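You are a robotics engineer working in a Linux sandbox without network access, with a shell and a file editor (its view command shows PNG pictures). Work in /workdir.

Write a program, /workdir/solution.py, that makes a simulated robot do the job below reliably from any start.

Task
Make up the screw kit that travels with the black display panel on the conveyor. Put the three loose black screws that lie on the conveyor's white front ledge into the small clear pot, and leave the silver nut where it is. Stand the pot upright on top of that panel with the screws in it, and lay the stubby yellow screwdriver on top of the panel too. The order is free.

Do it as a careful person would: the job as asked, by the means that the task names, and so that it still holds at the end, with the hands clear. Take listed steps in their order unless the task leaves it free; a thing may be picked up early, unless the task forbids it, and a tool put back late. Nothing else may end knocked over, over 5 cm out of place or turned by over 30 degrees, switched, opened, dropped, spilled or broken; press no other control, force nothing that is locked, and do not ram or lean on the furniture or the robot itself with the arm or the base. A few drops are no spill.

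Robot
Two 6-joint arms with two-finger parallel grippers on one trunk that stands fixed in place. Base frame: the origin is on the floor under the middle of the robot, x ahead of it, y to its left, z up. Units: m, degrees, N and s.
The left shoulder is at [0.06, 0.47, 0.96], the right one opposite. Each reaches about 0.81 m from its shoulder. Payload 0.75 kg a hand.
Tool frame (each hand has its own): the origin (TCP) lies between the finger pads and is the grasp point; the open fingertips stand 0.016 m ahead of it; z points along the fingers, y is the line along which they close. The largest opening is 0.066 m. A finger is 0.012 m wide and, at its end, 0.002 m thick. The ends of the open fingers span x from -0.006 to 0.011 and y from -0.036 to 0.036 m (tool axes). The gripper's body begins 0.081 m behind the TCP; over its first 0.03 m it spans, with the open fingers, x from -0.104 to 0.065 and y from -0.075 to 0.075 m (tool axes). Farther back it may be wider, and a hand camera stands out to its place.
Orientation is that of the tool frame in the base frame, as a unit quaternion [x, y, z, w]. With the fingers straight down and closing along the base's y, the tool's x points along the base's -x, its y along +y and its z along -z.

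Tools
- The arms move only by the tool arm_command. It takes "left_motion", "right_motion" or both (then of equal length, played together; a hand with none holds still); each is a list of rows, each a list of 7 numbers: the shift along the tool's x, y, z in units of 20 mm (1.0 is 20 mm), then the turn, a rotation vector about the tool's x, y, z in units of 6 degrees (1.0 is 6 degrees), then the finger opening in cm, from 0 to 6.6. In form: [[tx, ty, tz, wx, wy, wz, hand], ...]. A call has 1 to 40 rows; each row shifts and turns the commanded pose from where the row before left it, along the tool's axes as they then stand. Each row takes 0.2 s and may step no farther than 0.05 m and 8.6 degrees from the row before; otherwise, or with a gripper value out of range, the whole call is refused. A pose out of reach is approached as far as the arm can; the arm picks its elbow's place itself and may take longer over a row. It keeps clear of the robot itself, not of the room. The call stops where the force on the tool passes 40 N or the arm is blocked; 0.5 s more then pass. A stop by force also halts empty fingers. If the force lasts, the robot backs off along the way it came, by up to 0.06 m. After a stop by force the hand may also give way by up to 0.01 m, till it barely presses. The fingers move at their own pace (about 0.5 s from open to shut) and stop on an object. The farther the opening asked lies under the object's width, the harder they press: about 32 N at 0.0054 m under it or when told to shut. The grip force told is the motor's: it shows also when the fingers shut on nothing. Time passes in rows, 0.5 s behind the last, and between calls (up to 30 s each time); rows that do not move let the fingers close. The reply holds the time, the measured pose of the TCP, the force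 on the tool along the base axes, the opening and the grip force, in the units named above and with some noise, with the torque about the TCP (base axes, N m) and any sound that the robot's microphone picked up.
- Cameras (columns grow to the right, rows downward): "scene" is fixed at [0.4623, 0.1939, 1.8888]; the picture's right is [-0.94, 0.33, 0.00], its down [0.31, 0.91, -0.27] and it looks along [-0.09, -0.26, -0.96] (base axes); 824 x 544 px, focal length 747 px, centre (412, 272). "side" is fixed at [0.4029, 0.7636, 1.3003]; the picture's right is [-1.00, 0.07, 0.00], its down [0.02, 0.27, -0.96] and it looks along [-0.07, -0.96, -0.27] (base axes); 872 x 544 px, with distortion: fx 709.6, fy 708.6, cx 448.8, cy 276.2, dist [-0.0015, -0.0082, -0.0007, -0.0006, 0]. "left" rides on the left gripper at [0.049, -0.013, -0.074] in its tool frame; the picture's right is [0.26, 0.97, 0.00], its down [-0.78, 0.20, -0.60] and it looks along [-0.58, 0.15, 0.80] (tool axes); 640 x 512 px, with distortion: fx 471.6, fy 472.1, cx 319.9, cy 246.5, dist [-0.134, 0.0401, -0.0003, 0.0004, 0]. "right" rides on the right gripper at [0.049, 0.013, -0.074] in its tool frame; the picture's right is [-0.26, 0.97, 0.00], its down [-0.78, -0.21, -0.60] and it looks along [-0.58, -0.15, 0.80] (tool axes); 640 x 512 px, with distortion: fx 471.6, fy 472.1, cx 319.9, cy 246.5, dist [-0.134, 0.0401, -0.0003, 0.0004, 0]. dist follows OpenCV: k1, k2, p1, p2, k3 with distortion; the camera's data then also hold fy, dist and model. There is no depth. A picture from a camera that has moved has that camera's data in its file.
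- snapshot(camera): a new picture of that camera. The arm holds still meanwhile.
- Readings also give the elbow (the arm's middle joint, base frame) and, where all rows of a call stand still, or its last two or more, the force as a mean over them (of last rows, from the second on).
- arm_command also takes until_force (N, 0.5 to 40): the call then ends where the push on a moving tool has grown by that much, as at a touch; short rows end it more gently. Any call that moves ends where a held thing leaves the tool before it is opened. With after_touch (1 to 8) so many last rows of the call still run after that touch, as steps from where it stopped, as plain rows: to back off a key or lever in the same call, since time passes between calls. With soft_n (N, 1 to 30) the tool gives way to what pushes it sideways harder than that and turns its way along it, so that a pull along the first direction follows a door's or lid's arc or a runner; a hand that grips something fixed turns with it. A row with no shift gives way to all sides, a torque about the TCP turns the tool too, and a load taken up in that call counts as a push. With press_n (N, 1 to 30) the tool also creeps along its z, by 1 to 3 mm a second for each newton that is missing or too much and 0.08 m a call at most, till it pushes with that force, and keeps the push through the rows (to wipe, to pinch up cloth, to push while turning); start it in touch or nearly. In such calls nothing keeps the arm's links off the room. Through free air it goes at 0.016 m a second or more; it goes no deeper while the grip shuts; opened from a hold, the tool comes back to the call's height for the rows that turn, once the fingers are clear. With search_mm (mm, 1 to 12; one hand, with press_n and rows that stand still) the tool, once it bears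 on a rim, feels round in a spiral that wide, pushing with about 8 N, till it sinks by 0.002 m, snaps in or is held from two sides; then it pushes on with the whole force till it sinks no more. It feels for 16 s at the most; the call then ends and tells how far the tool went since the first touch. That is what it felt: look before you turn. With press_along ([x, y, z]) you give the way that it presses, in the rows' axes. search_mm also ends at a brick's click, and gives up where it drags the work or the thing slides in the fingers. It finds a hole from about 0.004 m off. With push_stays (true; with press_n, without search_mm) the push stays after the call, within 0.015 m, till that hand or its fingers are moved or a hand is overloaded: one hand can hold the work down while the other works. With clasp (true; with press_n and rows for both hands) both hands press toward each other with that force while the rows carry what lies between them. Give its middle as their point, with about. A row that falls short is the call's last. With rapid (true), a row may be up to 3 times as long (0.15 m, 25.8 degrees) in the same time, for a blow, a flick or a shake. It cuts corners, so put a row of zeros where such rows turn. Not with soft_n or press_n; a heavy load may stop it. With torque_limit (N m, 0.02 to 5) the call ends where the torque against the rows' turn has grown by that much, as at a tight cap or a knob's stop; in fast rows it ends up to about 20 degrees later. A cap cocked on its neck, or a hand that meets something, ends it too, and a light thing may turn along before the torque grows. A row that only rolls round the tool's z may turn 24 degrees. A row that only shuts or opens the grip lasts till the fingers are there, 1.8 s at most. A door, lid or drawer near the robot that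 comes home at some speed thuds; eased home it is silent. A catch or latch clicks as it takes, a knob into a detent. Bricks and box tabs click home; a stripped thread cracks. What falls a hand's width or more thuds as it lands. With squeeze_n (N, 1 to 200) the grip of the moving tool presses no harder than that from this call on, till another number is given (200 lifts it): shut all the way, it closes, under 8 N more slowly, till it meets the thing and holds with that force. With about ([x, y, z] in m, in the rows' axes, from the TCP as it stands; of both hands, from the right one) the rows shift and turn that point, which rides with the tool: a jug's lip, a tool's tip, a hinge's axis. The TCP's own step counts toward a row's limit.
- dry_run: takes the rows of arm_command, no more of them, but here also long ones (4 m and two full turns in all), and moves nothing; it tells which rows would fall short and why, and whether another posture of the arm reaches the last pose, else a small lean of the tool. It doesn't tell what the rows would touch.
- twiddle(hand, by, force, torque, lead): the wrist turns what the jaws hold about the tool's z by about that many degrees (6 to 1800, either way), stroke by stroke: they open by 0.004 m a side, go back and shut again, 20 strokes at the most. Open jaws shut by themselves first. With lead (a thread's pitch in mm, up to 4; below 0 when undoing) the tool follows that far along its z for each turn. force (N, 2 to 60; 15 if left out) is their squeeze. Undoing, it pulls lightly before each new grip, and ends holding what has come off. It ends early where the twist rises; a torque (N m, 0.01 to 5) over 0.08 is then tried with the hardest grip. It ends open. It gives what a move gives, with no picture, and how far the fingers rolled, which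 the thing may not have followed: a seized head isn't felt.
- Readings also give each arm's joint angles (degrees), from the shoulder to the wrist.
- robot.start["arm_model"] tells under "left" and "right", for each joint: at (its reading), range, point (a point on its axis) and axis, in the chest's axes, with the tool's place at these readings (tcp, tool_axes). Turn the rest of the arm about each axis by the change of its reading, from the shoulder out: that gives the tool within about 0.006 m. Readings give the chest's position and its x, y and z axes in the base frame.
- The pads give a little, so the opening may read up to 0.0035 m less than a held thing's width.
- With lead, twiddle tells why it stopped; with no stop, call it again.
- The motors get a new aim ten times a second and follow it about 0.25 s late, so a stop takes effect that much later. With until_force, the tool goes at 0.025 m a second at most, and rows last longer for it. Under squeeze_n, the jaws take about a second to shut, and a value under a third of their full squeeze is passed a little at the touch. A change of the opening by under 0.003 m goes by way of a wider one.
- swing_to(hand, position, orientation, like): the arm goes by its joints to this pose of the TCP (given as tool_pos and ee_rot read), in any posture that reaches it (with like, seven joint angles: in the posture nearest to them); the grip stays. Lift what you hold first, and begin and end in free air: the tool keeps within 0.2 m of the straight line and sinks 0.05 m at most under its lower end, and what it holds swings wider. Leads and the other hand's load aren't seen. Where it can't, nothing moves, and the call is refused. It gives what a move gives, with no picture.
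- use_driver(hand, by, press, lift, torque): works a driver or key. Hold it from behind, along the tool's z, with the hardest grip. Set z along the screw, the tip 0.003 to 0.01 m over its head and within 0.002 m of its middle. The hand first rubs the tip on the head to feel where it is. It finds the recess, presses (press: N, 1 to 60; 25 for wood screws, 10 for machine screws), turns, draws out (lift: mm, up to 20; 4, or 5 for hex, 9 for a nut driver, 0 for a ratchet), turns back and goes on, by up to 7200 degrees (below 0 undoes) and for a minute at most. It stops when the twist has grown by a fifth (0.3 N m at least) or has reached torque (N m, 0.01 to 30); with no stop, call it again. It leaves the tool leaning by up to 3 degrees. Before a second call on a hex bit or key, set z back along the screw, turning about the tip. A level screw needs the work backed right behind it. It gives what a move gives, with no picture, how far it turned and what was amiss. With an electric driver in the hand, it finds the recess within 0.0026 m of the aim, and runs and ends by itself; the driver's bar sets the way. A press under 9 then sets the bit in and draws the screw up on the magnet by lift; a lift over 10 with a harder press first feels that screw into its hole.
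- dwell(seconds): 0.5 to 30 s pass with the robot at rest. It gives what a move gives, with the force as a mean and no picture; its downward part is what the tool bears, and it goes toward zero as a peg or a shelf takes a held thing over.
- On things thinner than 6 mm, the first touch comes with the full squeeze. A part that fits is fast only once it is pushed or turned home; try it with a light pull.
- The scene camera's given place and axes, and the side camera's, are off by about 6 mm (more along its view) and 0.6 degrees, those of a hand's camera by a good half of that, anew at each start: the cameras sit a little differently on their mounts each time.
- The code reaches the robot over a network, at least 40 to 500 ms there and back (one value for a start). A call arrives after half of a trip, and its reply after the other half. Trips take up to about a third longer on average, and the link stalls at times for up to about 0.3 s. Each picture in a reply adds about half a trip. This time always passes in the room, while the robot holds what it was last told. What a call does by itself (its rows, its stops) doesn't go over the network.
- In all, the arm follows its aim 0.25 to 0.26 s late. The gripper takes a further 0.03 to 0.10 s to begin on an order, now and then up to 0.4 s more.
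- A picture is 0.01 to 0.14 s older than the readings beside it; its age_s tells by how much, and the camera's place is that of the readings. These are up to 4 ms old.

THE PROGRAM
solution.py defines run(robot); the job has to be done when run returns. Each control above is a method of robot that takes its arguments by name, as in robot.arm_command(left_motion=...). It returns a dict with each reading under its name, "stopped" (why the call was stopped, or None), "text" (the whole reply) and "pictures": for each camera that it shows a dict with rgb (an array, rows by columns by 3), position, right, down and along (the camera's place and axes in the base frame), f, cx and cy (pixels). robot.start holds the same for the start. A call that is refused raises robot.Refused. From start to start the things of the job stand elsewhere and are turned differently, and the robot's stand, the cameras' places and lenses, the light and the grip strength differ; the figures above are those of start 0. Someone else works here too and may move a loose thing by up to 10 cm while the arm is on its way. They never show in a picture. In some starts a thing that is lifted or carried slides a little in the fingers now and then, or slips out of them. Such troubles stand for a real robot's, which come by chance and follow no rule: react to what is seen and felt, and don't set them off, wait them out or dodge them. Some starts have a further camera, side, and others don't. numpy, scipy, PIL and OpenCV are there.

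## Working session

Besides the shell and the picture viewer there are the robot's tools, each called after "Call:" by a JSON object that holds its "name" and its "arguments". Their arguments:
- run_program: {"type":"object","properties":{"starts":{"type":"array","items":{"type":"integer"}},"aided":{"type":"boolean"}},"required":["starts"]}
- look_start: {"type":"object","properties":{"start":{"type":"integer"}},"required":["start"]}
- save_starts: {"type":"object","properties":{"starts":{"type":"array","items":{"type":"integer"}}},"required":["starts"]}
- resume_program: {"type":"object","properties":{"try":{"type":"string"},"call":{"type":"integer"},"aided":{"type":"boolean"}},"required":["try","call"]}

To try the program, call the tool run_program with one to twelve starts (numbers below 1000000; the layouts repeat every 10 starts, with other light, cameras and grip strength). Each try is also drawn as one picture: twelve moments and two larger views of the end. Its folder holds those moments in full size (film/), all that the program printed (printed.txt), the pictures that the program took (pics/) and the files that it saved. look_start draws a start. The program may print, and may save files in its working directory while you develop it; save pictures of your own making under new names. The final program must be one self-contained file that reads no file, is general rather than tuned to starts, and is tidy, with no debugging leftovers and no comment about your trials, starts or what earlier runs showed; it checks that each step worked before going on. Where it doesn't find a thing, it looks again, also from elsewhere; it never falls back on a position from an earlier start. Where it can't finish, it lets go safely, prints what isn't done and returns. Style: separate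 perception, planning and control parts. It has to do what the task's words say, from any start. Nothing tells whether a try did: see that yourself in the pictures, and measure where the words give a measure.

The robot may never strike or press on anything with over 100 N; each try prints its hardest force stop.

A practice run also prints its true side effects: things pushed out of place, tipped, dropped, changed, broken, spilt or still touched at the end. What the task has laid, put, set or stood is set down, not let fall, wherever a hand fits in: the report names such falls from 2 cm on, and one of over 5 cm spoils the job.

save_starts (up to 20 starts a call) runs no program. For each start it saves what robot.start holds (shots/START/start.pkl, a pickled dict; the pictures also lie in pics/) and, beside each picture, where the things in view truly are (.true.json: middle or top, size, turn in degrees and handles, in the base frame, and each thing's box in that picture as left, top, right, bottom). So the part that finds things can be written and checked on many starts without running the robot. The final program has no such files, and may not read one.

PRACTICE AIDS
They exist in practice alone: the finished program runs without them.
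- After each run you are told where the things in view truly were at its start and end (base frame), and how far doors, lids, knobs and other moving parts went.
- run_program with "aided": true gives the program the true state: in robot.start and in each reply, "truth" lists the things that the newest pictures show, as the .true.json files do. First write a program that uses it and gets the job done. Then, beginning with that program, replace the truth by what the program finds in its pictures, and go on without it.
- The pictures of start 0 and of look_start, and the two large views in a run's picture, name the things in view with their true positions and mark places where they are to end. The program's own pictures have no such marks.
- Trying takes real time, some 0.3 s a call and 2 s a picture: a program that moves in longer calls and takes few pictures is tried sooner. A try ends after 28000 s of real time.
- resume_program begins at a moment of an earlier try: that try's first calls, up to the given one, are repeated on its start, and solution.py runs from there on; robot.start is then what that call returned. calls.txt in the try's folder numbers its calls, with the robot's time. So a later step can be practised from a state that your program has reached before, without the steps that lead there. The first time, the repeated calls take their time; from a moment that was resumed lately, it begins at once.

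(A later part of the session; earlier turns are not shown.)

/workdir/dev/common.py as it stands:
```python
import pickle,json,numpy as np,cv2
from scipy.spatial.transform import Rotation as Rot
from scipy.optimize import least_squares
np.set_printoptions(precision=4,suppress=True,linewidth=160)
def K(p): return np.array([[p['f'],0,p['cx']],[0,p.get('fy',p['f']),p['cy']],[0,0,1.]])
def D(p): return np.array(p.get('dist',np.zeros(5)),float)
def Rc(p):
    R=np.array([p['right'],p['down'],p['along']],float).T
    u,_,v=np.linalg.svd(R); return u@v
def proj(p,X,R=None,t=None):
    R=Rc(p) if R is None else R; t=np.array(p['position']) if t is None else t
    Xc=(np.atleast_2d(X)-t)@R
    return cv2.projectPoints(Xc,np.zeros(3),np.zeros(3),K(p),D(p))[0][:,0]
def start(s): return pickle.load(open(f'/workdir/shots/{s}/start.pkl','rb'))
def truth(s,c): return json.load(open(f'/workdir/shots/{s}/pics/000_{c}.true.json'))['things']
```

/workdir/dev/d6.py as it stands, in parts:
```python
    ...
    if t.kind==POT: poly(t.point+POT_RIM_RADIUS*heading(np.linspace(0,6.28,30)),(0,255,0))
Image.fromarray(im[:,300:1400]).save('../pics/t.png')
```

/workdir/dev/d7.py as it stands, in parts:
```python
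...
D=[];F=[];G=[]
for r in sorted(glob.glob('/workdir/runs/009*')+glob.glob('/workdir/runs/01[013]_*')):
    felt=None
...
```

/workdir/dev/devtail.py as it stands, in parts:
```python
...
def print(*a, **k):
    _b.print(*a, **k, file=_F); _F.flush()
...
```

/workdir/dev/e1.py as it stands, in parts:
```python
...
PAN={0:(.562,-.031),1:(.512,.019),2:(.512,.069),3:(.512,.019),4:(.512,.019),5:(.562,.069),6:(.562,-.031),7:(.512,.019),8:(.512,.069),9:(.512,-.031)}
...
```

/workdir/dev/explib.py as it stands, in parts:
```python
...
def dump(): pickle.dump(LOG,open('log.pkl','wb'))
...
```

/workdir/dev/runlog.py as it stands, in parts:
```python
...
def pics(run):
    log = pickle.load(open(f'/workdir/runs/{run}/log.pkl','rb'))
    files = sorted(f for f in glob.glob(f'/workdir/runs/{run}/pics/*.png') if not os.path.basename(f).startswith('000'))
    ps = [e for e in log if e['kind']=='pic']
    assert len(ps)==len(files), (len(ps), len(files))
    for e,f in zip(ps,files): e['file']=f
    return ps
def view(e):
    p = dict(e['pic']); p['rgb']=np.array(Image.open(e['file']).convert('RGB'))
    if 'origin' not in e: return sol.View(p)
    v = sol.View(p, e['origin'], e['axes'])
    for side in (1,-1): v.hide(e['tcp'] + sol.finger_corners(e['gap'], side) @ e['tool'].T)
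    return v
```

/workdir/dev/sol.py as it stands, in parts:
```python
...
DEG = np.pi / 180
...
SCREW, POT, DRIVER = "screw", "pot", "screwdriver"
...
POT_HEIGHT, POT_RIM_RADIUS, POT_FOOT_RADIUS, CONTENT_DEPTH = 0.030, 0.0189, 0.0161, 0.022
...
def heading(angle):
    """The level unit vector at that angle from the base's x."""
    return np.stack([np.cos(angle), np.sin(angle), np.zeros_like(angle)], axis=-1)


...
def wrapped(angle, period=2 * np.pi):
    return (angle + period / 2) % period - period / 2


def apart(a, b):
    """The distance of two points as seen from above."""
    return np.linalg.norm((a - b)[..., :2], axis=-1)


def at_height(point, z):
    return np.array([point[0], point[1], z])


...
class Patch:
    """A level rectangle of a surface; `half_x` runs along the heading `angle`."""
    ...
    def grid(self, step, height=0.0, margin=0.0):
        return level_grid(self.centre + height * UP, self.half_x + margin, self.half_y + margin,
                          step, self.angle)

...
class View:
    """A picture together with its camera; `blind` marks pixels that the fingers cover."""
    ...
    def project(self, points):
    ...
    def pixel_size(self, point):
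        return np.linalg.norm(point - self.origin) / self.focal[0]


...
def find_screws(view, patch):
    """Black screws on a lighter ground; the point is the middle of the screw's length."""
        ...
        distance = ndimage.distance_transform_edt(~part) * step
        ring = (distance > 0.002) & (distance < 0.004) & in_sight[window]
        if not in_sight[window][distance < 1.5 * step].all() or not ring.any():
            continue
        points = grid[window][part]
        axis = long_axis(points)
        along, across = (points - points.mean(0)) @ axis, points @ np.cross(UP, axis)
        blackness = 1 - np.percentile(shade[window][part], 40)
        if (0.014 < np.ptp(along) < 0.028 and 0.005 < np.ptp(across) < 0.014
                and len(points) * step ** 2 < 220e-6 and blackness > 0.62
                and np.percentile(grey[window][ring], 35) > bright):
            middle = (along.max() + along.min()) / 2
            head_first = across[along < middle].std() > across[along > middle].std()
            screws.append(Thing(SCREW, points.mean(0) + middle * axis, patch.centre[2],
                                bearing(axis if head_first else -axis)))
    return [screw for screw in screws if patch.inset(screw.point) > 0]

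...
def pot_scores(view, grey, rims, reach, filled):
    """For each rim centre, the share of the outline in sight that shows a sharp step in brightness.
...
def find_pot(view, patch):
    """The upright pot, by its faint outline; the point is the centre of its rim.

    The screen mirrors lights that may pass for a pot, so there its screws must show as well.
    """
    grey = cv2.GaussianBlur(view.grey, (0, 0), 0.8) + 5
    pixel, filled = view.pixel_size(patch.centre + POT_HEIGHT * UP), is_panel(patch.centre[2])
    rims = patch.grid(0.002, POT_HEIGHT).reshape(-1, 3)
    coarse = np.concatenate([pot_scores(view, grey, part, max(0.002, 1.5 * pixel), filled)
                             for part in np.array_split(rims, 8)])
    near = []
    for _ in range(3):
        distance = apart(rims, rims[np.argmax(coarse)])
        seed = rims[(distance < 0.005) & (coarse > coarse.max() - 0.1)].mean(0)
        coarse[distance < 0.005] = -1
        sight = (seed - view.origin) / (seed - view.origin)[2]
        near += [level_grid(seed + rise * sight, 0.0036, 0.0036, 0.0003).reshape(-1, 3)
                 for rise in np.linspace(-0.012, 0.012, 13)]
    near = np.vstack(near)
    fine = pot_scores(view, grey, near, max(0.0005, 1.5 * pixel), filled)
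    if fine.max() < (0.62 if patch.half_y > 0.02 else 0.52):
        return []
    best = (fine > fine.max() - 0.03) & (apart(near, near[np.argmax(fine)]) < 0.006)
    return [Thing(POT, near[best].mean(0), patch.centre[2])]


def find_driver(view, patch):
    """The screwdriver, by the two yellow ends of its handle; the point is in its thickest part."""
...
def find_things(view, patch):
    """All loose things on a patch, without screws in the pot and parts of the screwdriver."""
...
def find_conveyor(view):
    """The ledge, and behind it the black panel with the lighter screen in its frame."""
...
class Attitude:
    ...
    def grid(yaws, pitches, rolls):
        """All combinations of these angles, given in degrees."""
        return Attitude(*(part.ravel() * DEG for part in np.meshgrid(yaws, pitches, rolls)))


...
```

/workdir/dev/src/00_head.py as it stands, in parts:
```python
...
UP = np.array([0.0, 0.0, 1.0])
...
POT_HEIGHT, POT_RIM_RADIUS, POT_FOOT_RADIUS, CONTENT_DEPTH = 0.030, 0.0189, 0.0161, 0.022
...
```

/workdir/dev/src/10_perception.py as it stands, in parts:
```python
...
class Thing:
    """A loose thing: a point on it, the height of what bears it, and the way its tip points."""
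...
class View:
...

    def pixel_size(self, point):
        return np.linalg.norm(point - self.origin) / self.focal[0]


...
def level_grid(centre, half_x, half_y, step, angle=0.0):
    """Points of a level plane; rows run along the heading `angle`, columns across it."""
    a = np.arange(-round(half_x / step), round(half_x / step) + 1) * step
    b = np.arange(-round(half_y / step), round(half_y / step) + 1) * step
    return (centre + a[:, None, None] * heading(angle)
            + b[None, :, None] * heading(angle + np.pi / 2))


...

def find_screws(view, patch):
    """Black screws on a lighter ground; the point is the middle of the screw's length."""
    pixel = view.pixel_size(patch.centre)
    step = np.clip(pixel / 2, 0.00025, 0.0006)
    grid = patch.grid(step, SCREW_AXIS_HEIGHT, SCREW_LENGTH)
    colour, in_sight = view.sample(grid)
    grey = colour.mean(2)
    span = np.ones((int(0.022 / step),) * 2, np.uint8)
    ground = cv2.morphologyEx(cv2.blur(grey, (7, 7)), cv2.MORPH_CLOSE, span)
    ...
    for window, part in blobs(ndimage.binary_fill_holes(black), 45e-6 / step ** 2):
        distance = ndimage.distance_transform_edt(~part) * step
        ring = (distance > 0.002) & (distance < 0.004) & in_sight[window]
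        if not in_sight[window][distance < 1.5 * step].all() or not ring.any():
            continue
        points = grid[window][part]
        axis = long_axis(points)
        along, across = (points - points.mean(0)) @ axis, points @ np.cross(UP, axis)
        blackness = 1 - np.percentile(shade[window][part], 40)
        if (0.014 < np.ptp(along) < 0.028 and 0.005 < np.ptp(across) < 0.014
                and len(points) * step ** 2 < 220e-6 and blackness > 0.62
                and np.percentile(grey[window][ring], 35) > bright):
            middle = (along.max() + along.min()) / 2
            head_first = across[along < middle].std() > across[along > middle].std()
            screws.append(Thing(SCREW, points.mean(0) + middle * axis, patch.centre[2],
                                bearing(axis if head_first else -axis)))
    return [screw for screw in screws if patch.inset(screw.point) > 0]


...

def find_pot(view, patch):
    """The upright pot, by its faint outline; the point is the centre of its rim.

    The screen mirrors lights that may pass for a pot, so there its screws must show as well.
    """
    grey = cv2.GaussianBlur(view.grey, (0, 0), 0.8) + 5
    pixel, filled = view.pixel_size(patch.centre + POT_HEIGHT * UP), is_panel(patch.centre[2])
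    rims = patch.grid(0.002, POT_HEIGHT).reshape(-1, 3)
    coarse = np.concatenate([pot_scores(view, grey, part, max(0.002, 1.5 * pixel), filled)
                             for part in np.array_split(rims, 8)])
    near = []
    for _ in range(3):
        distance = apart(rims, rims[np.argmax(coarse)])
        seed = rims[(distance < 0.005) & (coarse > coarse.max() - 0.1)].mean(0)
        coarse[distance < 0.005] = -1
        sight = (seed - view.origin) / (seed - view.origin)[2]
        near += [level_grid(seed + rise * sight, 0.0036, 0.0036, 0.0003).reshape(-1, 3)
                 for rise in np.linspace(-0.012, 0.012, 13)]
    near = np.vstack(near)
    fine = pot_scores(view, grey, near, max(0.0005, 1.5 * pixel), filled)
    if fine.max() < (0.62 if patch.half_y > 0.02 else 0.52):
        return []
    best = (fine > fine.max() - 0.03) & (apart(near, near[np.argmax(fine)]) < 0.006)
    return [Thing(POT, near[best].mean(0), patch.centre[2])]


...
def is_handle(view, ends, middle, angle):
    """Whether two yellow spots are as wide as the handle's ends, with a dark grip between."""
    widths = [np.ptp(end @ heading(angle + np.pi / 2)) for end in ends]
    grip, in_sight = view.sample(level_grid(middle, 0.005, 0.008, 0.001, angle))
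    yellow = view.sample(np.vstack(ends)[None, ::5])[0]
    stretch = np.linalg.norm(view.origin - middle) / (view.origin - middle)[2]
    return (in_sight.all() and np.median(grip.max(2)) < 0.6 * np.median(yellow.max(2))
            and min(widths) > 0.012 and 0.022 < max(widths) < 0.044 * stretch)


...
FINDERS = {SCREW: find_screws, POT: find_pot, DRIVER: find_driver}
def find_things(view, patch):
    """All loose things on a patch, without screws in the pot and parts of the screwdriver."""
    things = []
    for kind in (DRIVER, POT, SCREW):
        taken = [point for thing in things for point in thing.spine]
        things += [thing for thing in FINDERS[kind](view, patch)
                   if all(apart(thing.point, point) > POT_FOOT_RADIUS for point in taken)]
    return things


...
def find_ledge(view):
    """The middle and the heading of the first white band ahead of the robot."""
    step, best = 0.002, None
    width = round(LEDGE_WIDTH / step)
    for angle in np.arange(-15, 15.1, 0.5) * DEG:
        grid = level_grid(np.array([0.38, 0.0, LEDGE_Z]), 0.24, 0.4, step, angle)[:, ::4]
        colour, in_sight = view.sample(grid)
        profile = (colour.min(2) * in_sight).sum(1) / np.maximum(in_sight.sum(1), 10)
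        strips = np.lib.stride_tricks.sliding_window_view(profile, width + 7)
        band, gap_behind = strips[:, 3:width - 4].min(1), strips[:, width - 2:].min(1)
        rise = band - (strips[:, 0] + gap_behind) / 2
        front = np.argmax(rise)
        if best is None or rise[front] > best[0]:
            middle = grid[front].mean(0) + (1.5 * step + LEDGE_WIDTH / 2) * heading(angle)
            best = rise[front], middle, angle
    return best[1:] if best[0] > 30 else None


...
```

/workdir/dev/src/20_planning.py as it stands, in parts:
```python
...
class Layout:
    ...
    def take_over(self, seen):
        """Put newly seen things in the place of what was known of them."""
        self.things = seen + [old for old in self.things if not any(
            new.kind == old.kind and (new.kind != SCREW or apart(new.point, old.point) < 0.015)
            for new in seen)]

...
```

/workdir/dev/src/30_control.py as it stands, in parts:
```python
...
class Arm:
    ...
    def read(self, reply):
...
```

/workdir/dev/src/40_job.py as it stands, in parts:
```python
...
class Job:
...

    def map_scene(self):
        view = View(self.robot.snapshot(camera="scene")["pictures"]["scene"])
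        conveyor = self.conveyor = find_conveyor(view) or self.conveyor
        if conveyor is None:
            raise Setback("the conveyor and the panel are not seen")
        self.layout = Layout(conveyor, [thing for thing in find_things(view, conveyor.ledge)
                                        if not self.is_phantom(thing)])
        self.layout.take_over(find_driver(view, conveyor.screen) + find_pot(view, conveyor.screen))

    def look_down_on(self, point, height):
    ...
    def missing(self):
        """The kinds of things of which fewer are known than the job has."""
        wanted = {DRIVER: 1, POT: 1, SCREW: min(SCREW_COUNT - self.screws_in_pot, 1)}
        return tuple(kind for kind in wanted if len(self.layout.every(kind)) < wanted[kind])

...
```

```bash
cd /workdir/dev; cat > e2.py <<'E'
# things on all saved starts
from common import *
import glob,os,sys
from sol import *
from multiprocessing import Pool
def one(s):
    v=View(start(s)['pictures']['scene']); c=find_conveyor(v); T=truth(s,'scene'); o=[]
    f=find_things(v,c.ledge)
    for t in find_driver(v,c.screen)+find_pot(v,c.screen): o.append(f'FALSE on screen {t.kind}')
    for name,kind in (('black screw',SCREW),('small pot',POT),('stubby screwdriver',DRIVER)):
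        tr=[np.array(t['handles'][0] if kind==DRIVER else t['centre']) for t in T if t['name']==name]
        fo=[t for t in f if t.kind==kind]
        for p in tr:
            if not any(apart(p,t.point)<0.035 for t in fo): o.append(f'miss {kind}')
        for t in fo:
            if not any(apart(p,t.point)<0.035 for p in tr): o.append(f'EXTRA {kind}{t.point}')
        if kind==DRIVER and tr and fo:
            yaw=[t['yaw'] for t in T if t['name']==name][0]
            if abs(wrapped(fo[0].angle-yaw*DEG))>14*DEG: o.append(f'angle {wrapped(fo[0].angle-yaw*DEG)/DEG:.0f}')
    return s,o,v.origin
if __name__=='__main__':
    R=Pool(2).map(one,sorted(int(os.path.basename(d)) for d in glob.glob('/workdir/shots/*')))
    print(np.percentile([r[2] for r in R],[0,5,25,50,75,95,100],axis=0).round(2))
    for s,o,p in R:
        if o: print(s,o,p.round(2))
E
time python3 e2.py
```

```text
[[-0.03 -0.57  1.54]
 [ 0.04 -0.32  1.86]
 [ 0.41 -0.16  1.89]
 [ 0.52  0.05  1.92]
 [ 0.6   0.14  1.94]
 [ 0.68  0.21  2.  ]
 [ 0.85  0.65  2.02]]
4 ['miss screw', 'EXTRA screw[0.2755 0.1795 0.9035]', 'miss screwdriver'] [0.35 0.14 1.91]
5 ['miss screwdriver'] [ 0.04 -0.07  1.91]
17 ['miss screwdriver'] [0.29 0.14 1.93]
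18 ['miss screw'] [0.35 0.17 1.91]
211 ['angle 16'] [0.36 0.08 1.92]
224 ['EXTRA screw[0.3784 0.3006 0.9035]'] [ 0.49 -0.19  1.9 ]
234 ['miss pot'] [ 0.8  -0.17  1.74]
264 ['angle -179'] [ 0.3  -0.27  1.9 ]
275 ['EXTRA screw[0.3644 0.3717 0.9035]'] [ 0.66 -0.29  1.92]
297 ['angle 179'] [ 0.04 -0.02  1.93]
299 ['EXTRA screw[0.2391 0.1055 0.9035]'] [ 0.67 -0.57  1.61]
real	3m36.562s
user	6m0.293s
sys	0m52.894s
```

```bash
cd /workdir/dev; cat > e3.py <<'E'
from common import *
import sys
from sol import *
from PIL import Image
out=[]
for a in sys.argv[1:]:
    s,w=a.split(':'); s=int(s); v=View(start(s)['pictures']['scene']); T=truth(s,'scene')
    p=np.array([t['centre'] for t in T if w in t['name']][0]) if w[0].isalpha() else np.array([*map(float,w.split(',')),0.903])
    u=v.project(p); im=cv2.getRectSubPix(v.rgb.astype(np.uint8),(100,100),tuple(map(float,u)))
    im=cv2.resize(im,None,fx=3.2,fy=3.2,interpolation=cv2.INTER_CUBIC); cv2.putText(im,a,(3,15),0,0.5,(0,200,0)); out.append(im)
while len(out)%4: out.append(out[0]*0)
Image.fromarray(np.vstack([np.hstack(out[i:i+4]) for i in range(0,len(out),4)])).save('../pics/t.png')
E
python3 e3.py 211:stubby 224:0.3784,0.3006 234:pot 264:stubby 275:0.3644,0.3717 297:stubby 299:0.2391,0.1055 4:0.2755,0.1795
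```

```text
(no output)
```

View /workdir/pics/t.png

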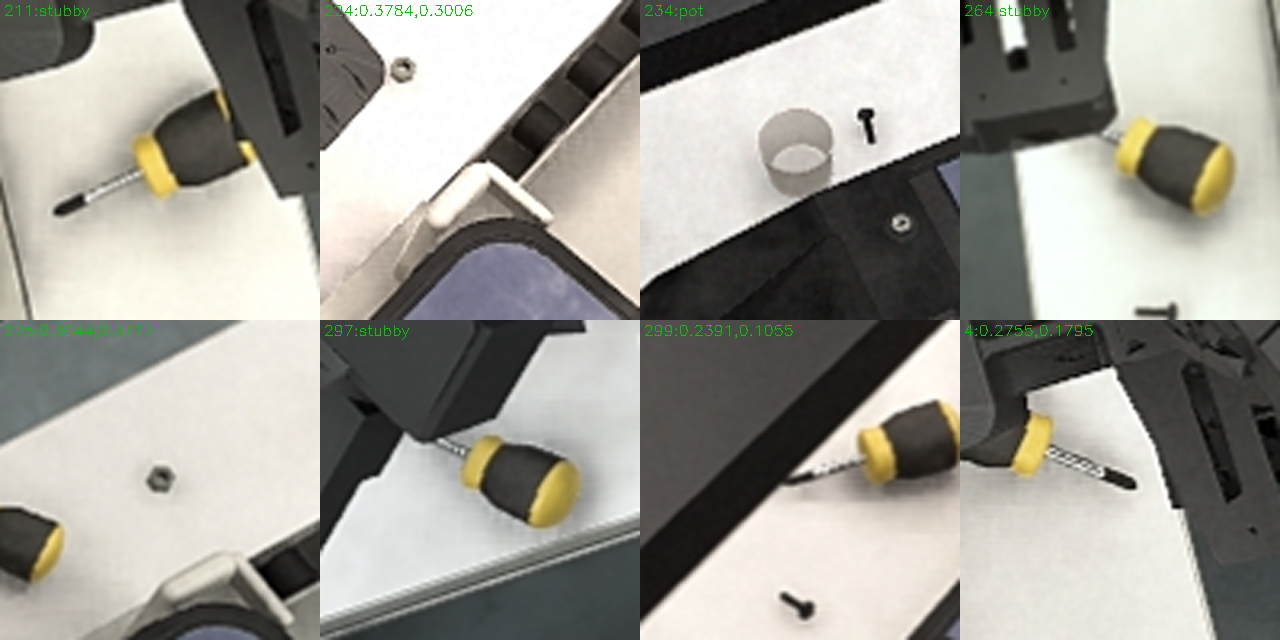

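```bash
cd /workdir/dev; cat > e4.py <<'E'
# shape stats of dark blobs in run pictures
from common import *
import sol,glob,os,sys,runlog,inspect,pickle
from multiprocessing import Pool
src=inspect.getsource(sol.find_screws).replace("        if (0.014 <","        REC.append((points.mean(0),np.ptp(along),np.ptp(across),len(points)*step**2,blackness,along.std()/across.std(),np.percentile(grey[window][ring], 35) > bright))\n        if (0.014 <")
sol.REC=[]; exec(src,sol.__dict__)
from sol import *
from e1 import PAN
def truths(s):
    x,y=PAN[s%10]
    return [np.array([x-.189,y-.147,0]),np.array([x-.189,y-.011,0]),np.array([x-.209,y+.063,0])],np.array([x-.199,y+.301,0]),x-.197
def rec(n,s,v,cam):
    S,N,lx=truths(s); sol.REC.clear()
    sol.find_screws(v,Patch(np.array([lx,0 if cam=='scene' else v.origin[1],0.9]),0.065,0.5 if cam=='scene' else 0.12))
    return [(n,cam,'screw' if min(apart(r[0],q) for q in S)<0.028 else 'nut' if apart(r[0],N)<0.035 else 'other',*r) for r in sol.REC]
def one(a):
    if isinstance(a,int): return rec(str(a),a,View(start(a)['pictures']['scene']),'scene')
    o=[]
    for k,p in enumerate(runlog.pics(a)):
        if p['cam']!='scene' and 'origin' in p: o+=rec(f'{a}:{k}',int(a.split('start')[1]),runlog.view(p),'hand')
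    return o
if __name__=='__main__':
    A=[int(os.path.basename(d)) for d in glob.glob('/workdir/shots/*')]+[os.path.basename(r) for r in glob.glob('/workdir/runs/01[013]_*')]
    R=sum(Pool(2).map(one,A,1),[]); pickle.dump(R,open('blobs.pkl','wb'))
E
time OMP_NUM_THREADS=1 python3 e4.py; cat > e5.py <<'E'
import pickle,numpy as np
np.set_printoptions(precision=2,suppress=True,linewidth=160)
R=pickle.load(open('blobs.pkl','rb'))
for cam in ('scene','hand'):
  for k in ('screw','nut','other'):
    Q=[r for r in R if r[1]==cam and r[2]==k and r[9] and (r[4]<0.02 if k=='nut' else 0.014<r[4]<0.028 and .005<r[5]<.014 and r[7]>.62 and r[6]<220e-6)]
    X=np.array([(r[4]*1e3,r[5]*1e3,r[6]*1e6,r[7],r[8],r[6]/r[4]/r[5]) for r in Q])
    print(cam,k,len(X))
    if len(X): print(np.percentile(X,[0,1,5,50,95,99,100],axis=0).T)
E
python3 e5.py
```

```text
scene screw 358
[[ 17.3   17.45  17.79  18.84  20.14  21.08  22.1 ]
 [  5.41   6.69   7.24   8.34   9.41  10.35  11.65]
 [ 54.36  62.02  67.32  83.16 100.44 110.42 126.72]
 [  0.66   0.67   0.69   0.78   0.88   0.9    0.91]
 [  2.34   2.69   3.02   3.53   4.14   4.39   5.12]
 [  0.44   0.47   0.48   0.52   0.57   0.59   0.6 ]]
scene nut 13
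[[  7.68   7.7    7.76  11.06  14.24  15.89  16.3 ]
 [  7.18   7.21   7.33   8.45  12.05  12.33  12.39]
 [ 46.08  46.12  46.3   55.44 114.05 118.71 119.88]
 [  0.54   0.54   0.56   0.62   0.67   0.69   0.69]
 [  1.04   1.04   1.04   1.2    1.88   1.93   1.94]
 [  0.51   0.51   0.53   0.68   0.82   0.82   0.82]]
scene other 56
[[ 14.04  14.08  14.18  15.38  20.92  23.45  23.82]
 [  5.01   5.01   5.07   5.56   8.72  10.58  11.16]
 [ 48.6   52.16  60.48  73.62 103.05 114.44 118.8 ]
 [  0.63   0.64   0.66   0.83   0.9    0.91   0.92]
 [  1.62   1.87   2.18   2.66   3.17   3.41   3.57]
 [  0.49   0.5    0.56   0.85   0.93   0.94   0.94]]
hand screw 722
[[ 14.49  17.4   17.75  19.85  20.96  21.54  23.56]
 [  5.61   6.65   7.11   8.99  10.54  11.37  12.04]
 [ 50.5   73.76  81.63  93.47 119.36 131.15 150.25]
 [  0.8    0.82   0.84   0.87   0.89   0.9    0.91]
 [  2.05   2.47   2.73   3.19   3.94   4.25   4.58]
 [  0.41   0.46   0.48   0.54   0.63   0.67   0.73]]
hand nut 0
hand other 166
[[ 14.    14.11  14.41  19.19  24.43  25.36  26.3 ]
 [  5.17   5.21   5.5    9.11  13.    13.66  13.93]
 [ 57.81  58.74  61.12  82.62 152.55 194.5  204.62]
 [  0.72   0.78   0.8    0.87   0.89   0.9    0.91]
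 [  1.24   1.49   1.92   3.12   3.61   3.91   4.41]
 [  0.36   0.4    0.42   0.53   0.91   0.92   0.92]]
real	2m17.785s
user	3m49.161s
sys	0m32.777s
```

```bash
cd /workdir/dev; cat > e6.py <<'E'
from common import *
import sol,glob,os,sys,runlog,inspect,pickle
from multiprocessing import Pool
src=inspect.getsource(sol.find_pot).replace("    if fine.max() <","    REC.append((fine.max(),near[np.argmax(fine)]))\n    if fine.max() <")
sol.REC=[]; exec(src,sol.__dict__)
from sol import *
def one(s):
    v=View(start(s)['pictures']['scene']); T=[t for t in truth(s,'scene') if t['name']=='small pot']
    if not T: return
    p=np.array(T[0]['centre']); sol.REC.clear()
    sol.find_pot(v,Patch(at_height(p,0.9),0.035,0.035))
    return round(float(sol.REC[0][0]),2),s,(sol.REC[0][1]-p).round(3),v.origin.round(2)
if __name__=='__main__':
    R=sorted(r for r in Pool(2).map(one,[int(os.path.basename(d)) for d in glob.glob('/workdir/shots/*')]) if r)
    for r in R[:10]+[r for r in R if r[1]==234]: print(r)
E
OMP_NUM_THREADS=1 python3 e6.py; cat > e7.py <<'E'
from common import *
from sol import *
v=View(start(234)['pictures']['scene']); c=find_conveyor(v); print([t['centre'] for t in truth(234,'scene') if t['name']=='small pot'])
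grey = cv2.GaussianBlur(view.grey if 0 else v.grey, (0, 0), 0.8) + 5
rims=c.ledge.grid(0.002,POT_HEIGHT).reshape(-1,3); pixel=v.pixel_size(c.ledge.centre); print(pixel)
co=np.concatenate([pot_scores(v,grey,p,max(.002,1.5*pixel),False) for p in np.array_split(rims,8)])
for _ in range(6):
    i=np.argmax(co); print(co[i],rims[i]); co[apart(rims,rims[i])<.005]=-1
E
python3 e7.py
```

```text
(0.72, 19, array([ 0.007, -0.003,  0.027]), array([ 0.42, -0.12,  1.91]))
(0.81, 234, array([-0.01 ,  0.001,  0.003]), array([ 0.8 , -0.17,  1.74]))
(0.91, 242, array([-0.013,  0.009,  0.019]), array([ 0.43, -0.14,  1.98]))
(0.99, 212, array([ 0.   , -0.   ,  0.027]), array([ 0.35, -0.18,  1.98]))
(1.0, 0, array([-0.004, -0.016,  0.003]), array([0.46, 0.19, 1.89]))
(1.0, 1, array([-0.01 , -0.   ,  0.003]), array([0.54, 0.24, 1.86]))
(1.0, 2, array([ 0.002, -0.01 ,  0.003]), array([ 0.63, -0.24,  1.92]))
(1.0, 3, array([-0.006,  0.007,  0.003]), array([0.58, 0.2 , 1.88]))
(1.0, 4, array([ 0.001, -0.003,  0.003]), array([0.35, 0.14, 1.91]))
(1.0, 5, array([0.007, 0.003, 0.003]), array([ 0.04, -0.07,  1.91]))
(0.81, 234, array([-0.01 ,  0.001,  0.003]), array([ 0.8 , -0.17,  1.74]))
[[0.329, -0.034, 0.915]]
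0.0016785463457637873
0.7938596475542637 [ 0.324 -0.034  0.93 ]
0.7612612601873036 [0.322 0.144 0.93 ]
0.5406454761149518 [ 0.346 -0.04   0.93 ]
0.45957136454072384 [0.328 0.134 0.93 ]
0.41999288195488493 [ 0.33  -0.034  0.93 ]
0.4109618851604561 [0.37  0.286 0.93 ]
```

```bash
cd /workdir/dev; cat > e8.py <<'E'
from common import *
import sol,glob,os,sys,runlog,inspect,pickle
from multiprocessing import Pool
from sol import *
from e1 import PAN
REC=[]; ih=sol.is_handle
def spy(view,ends,middle,angle):
    r=ih(view,ends,middle,angle)
    if r:
        st=np.linalg.norm(view.origin - middle) / (view.origin - middle)[2]
        L=[np.ptp(e@heading(angle))*1e3 for e in ends]; A=[len(e)*.36 for e in ends]
        REC.append((middle,[min(L),max(L),max(L)/st,min(A),max(A),max(A)/st,st]))
    return r
sol.is_handle=spy
def one(a):
    o=[]; x,y=PAN[int(a.split('start')[1])%10]
    for k,p in enumerate(runlog.pics(a)):
        if p['cam']!='scene' and 'origin' not in p: continue
        v=runlog.view(p)
        for nm,patch in (('ledge',Patch(np.array([x-.197,0.15,0.9]),0.065,0.2)),('screen',Patch(np.array([x,y+.098,1.021]),.091,.116))):
            if p['cam']!='scene' and (nm=='screen')!=(p['tcp'][2]>1.03 and p['tcp'][0]>x-.11): continue
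            REC.clear(); sol.find_driver(v,patch); o+=[(f'{a}:{k}',p['cam']=='scene',nm,*r) for r in REC]
    return o
if __name__=='__main__':
    R=sum(Pool(2).map(one,[os.path.basename(r) for r in glob.glob('/workdir/runs/01[013]_*')],1),[])
    np.set_printoptions(precision=1)
    bad=lambda r:r[0].startswith('013_start101') and r[2]=='screen'
    for sc in (True,False):
        X=np.array([r[4] for r in R if r[1]==sc and not bad(r)]); print(sc,len(X)); print(np.percentile(X,[0,1,5,50,95,99,100],axis=0).T)
    print(np.array([r[4] for r in R if bad(r)]))
    for r in R:
        if not bad(r) and (r[4][3]<60 or r[4][2]>27): print(r[:3],r[3]*1e3,np.array(r[4]))
E
time OMP_NUM_THREADS=1 python3 e8.py
```

```text
True 233
[[  6.8   8.2   8.3  11.5  15.7  15.8  16. ]
 [ 13.3  13.4  13.6  15.6  21.   24.8  25.3]
 [ 12.9  13.1  13.4  14.8  18.5  20.6  20.9]
 [143.3 160.8 167.  289.8 354.2 385.8 386.3]
 [214.9 295.3 302.8 379.1 489.7 580.3 582.8]
 [184.2 268.  275.9 359.9 437.8 480.4 482.4]
 [  1.    1.    1.    1.1   1.2   1.2   1.2]]
False 128
[[  2.5   5.7   7.8   9.1  11.8  13.2  13.8]
 [  8.3   9.7  12.1  12.9  13.7  15.7  15.9]
 [  7.5   9.4  12.1  12.7  13.4  14.5  15.2]
 [ 41.8 116.9 139.2 207.2 296.  305.4 401.4]
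 [211.3 218.9 273.1 297.9 341.  427.2 441. ]
 [192.8 210.4 270.6 294.8 324.8 394.5 410.7]
 [  1.    1.    1.    1.    1.1   1.1   1.2]]
[[ 14.8  38.6  35.7  37.4 478.1 441.9   1.1]
 [ 14.7  38.7  35.8  36.7 479.2 442.9   1.1]
 [ 14.7  38.9  35.9  37.1 482.  445.6   1.1]
 [ 15.2  39.2  36.3  37.4 484.9 448.2   1.1]
 [ 16.2  38.2  35.3  43.9 486.7 449.9   1.1]]
('011_start43:39', False, 'screen') [ 519.   159.3 1037.5] [  2.5  13.6  11.9  41.8 253.1 220.4   1.1]
real	1m0.011s
user	1m36.444s
sys	0m18.116s
```

```bash
cd /workdir/dev; cat > sub.py <<'E'
def sub(p,a,b):
    s=open(p).read(); assert s.count(a)==1,(p,a,s.count(a)); open(p,'w').write(s.replace(a,b))
H,P,Q,C,J='src/00_head.py','src/10_perception.py','src/20_planning.py','src/30_control.py','src/40_job.py'
E
python3 - <<'E'
from sub import *
sub(P,'''    def pixel_size(self, point):''','''    def in_line(self, point, z):
        """The point of that height that lies on the same line of sight."""
        return point + (point - self.origin) * (z - point[2]) / (point - self.origin)[2]

    def pixel_size(self, point):''')
sub(P,'''        blackness = 1 - np.percentile(shade[window][part], 40)
        if (0.014 < np.ptp(along) < 0.028 and 0.005 < np.ptp(across) < 0.014
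                and len(points) * step ** 2 < 220e-6 and blackness > 0.62
                and np.percentile(grey[window][ring], 35) > bright):
''','''        if (is_screw_shaped(along, across, len(points) * step ** 2)
                and np.percentile(shade[window][part], 40) < 0.38
                and np.percentile(grey[window][ring], 35) > bright):
''')
sub(P,'''def find_screws(view, patch):''','''def is_screw_shaped(along, across, area):
    """Whether a spot has a screw's size and, unlike a nut, is slender with one wider end."""
    length, width = np.ptp(along), np.ptp(across)
    return (0.016 < length < 0.028 and 0.005 < width < 0.014
            and area < 0.7 * length * width and along.std() > 2.1 * across.std())


def find_screws(view, patch):''')
sub(P,'''def find_pot(view, patch):
    """The upright pot, by its faint outline; the point is the centre of its rim.
''','''def find_pot(view, patch, taken=()):
    """The upright pot, by its faint outline, clear of `taken`; the point is its rim's centre.
''')
sub(P,'''    rims = patch.grid(0.002, POT_HEIGHT).reshape(-1, 3)
''','''    rims = patch.grid(0.002, POT_HEIGHT).reshape(-1, 3)
    for point in taken:
        rims = rims[apart(rims, point) > POT_RIM_RADIUS]
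''')
sub(P,'''        sight = (seed - view.origin) / (seed - view.origin)[2]
        near += [level_grid(seed + rise * sight, 0.0036, 0.0036, 0.0003).reshape(-1, 3)
                 for rise in np.linspace(-0.012, 0.012, 13)]
''','''        near += [level_grid(view.in_line(seed, z), 0.0036, 0.0036, 0.0003).reshape(-1, 3)
                 for z in seed[2] + np.linspace(-0.014, 0.010, 13)]
''')
sub(P,'''    return [Thing(POT, near[best].mean(0), patch.centre[2])]''','''    return [Thing(POT, view.in_line(near[best].mean(0), rims[0, 2]), patch.centre[2])]''')
sub(P,'''    """Whether two yellow spots are as wide as the handle's ends, with a dark grip between."""
    widths = [np.ptp(end @ heading(angle + np.pi / 2)) for end in ends]
''','''    """Whether two yellow spots have the size of the handle's ends, with a dark grip between."""
    lengths = [np.ptp(end @ heading(angle)) for end in ends]
    widths = [np.ptp(end @ heading(angle + np.pi / 2)) for end in ends]
''')
sub(P,'''and 0.022 < max(widths) < 0.044 * stretch)''','''and 0.022 < max(widths) < 0.044 * stretch
            and max(lengths) < 0.027 * stretch)''')
sub(P,'''    things = []
    for kind in (DRIVER, POT, SCREW):
        taken = [point for thing in things for point in thing.spine]
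        things += [thing for thing in FINDERS[kind](view, patch)
                   if all(apart(thing.point, point) > POT_FOOT_RADIUS for point in taken)]
    return things
''','''    drivers = find_driver(view, patch)
    taken = [point for driver in drivers for point in driver.spine]
    pots = find_pot(view, patch, taken)
    taken += [pot.point - depth * UP for pot in pots for depth in (0.0, CONTENT_DEPTH)]
    return drivers + pots + [screw for screw in find_screws(view, patch) if all(
        apart(view.in_line(screw.point, point[2]), point) > POT_FOOT_RADIUS for point in taken)]
''')
sub(P,'''    """The middle and the heading of the first white band ahead of the robot."""''',
'''    """The middle and the heading of the first white band ahead of the robot.

    Its front part counts most, since the panel may hide the rest.
    """''')
sub(P,'''        band, gap_behind = strips[:, 3:width - 4].min(1), strips[:, width - 2:].min(1)
        rise = band - (strips[:, 0] + gap_behind) / 2
''','''        band = (strips[:, 3:width // 3].min(1) + strips[:, 3:width - 4].min(1)) / 2
        rise = band - (strips[:, 0] + strips[:, width - 2:].min(1)) / 2
''')
sub(J,'''        self.layout.take_over(find_driver(view, conveyor.screen) + find_pot(view, conveyor.screen))
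''','''        for kind in (DRIVER, POT):
            if kind in self.placed and kind in self.missing():
                self.layout.take_over(FINDERS[kind](view, conveyor.screen))
''')
sub(J,'''    def map_scene(self):
''','''    def map_scene(self):
        """Map the ledge; what has been carried and is not there is looked for on the panel."""
''')
E
sh build.sh; export OMP_NUM_THREADS=1; python3 e1.py; python3 e2.py
```

```text
192
[[-19.  -16.  -25.  -25.   -1.   -5.5]
 [-15.  -14.  -19.  -19.   -0.6  -5. ]
 [ -7.   -6.  -10.1 -10.1  -0.5  -2.9]
 [ -1.    0.   -2.6  -2.6   0.   -0.1]
 [  7.    6.2   6.    6.    0.5   3. ]
 [ 19.   16.1  21.4  21.4   0.6   4.8]
 [ 21.   20.   27.   27.    1.    5. ]]
[[-0.03 -0.57  1.54]
 [ 0.04 -0.32  1.86]
 [ 0.41 -0.16  1.89]
 [ 0.52  0.05  1.92]
 [ 0.6   0.14  1.94]
 [ 0.68  0.21  2.  ]
 [ 0.85  0.65  2.02]]
4 ['miss screw', 'miss screwdriver'] [0.35 0.14 1.91]
5 ['miss screwdriver'] [ 0.04 -0.07  1.91]
17 ['miss screwdriver'] [0.29 0.14 1.93]
18 ['miss screw'] [0.35 0.17 1.91]
211 ['angle 16'] [0.36 0.08 1.92]
257 ['angle 179'] [0.12 0.16 1.9 ]
264 ['angle -179'] [ 0.3  -0.27  1.9 ]
297 ['angle 179'] [ 0.04 -0.02  1.93]
```

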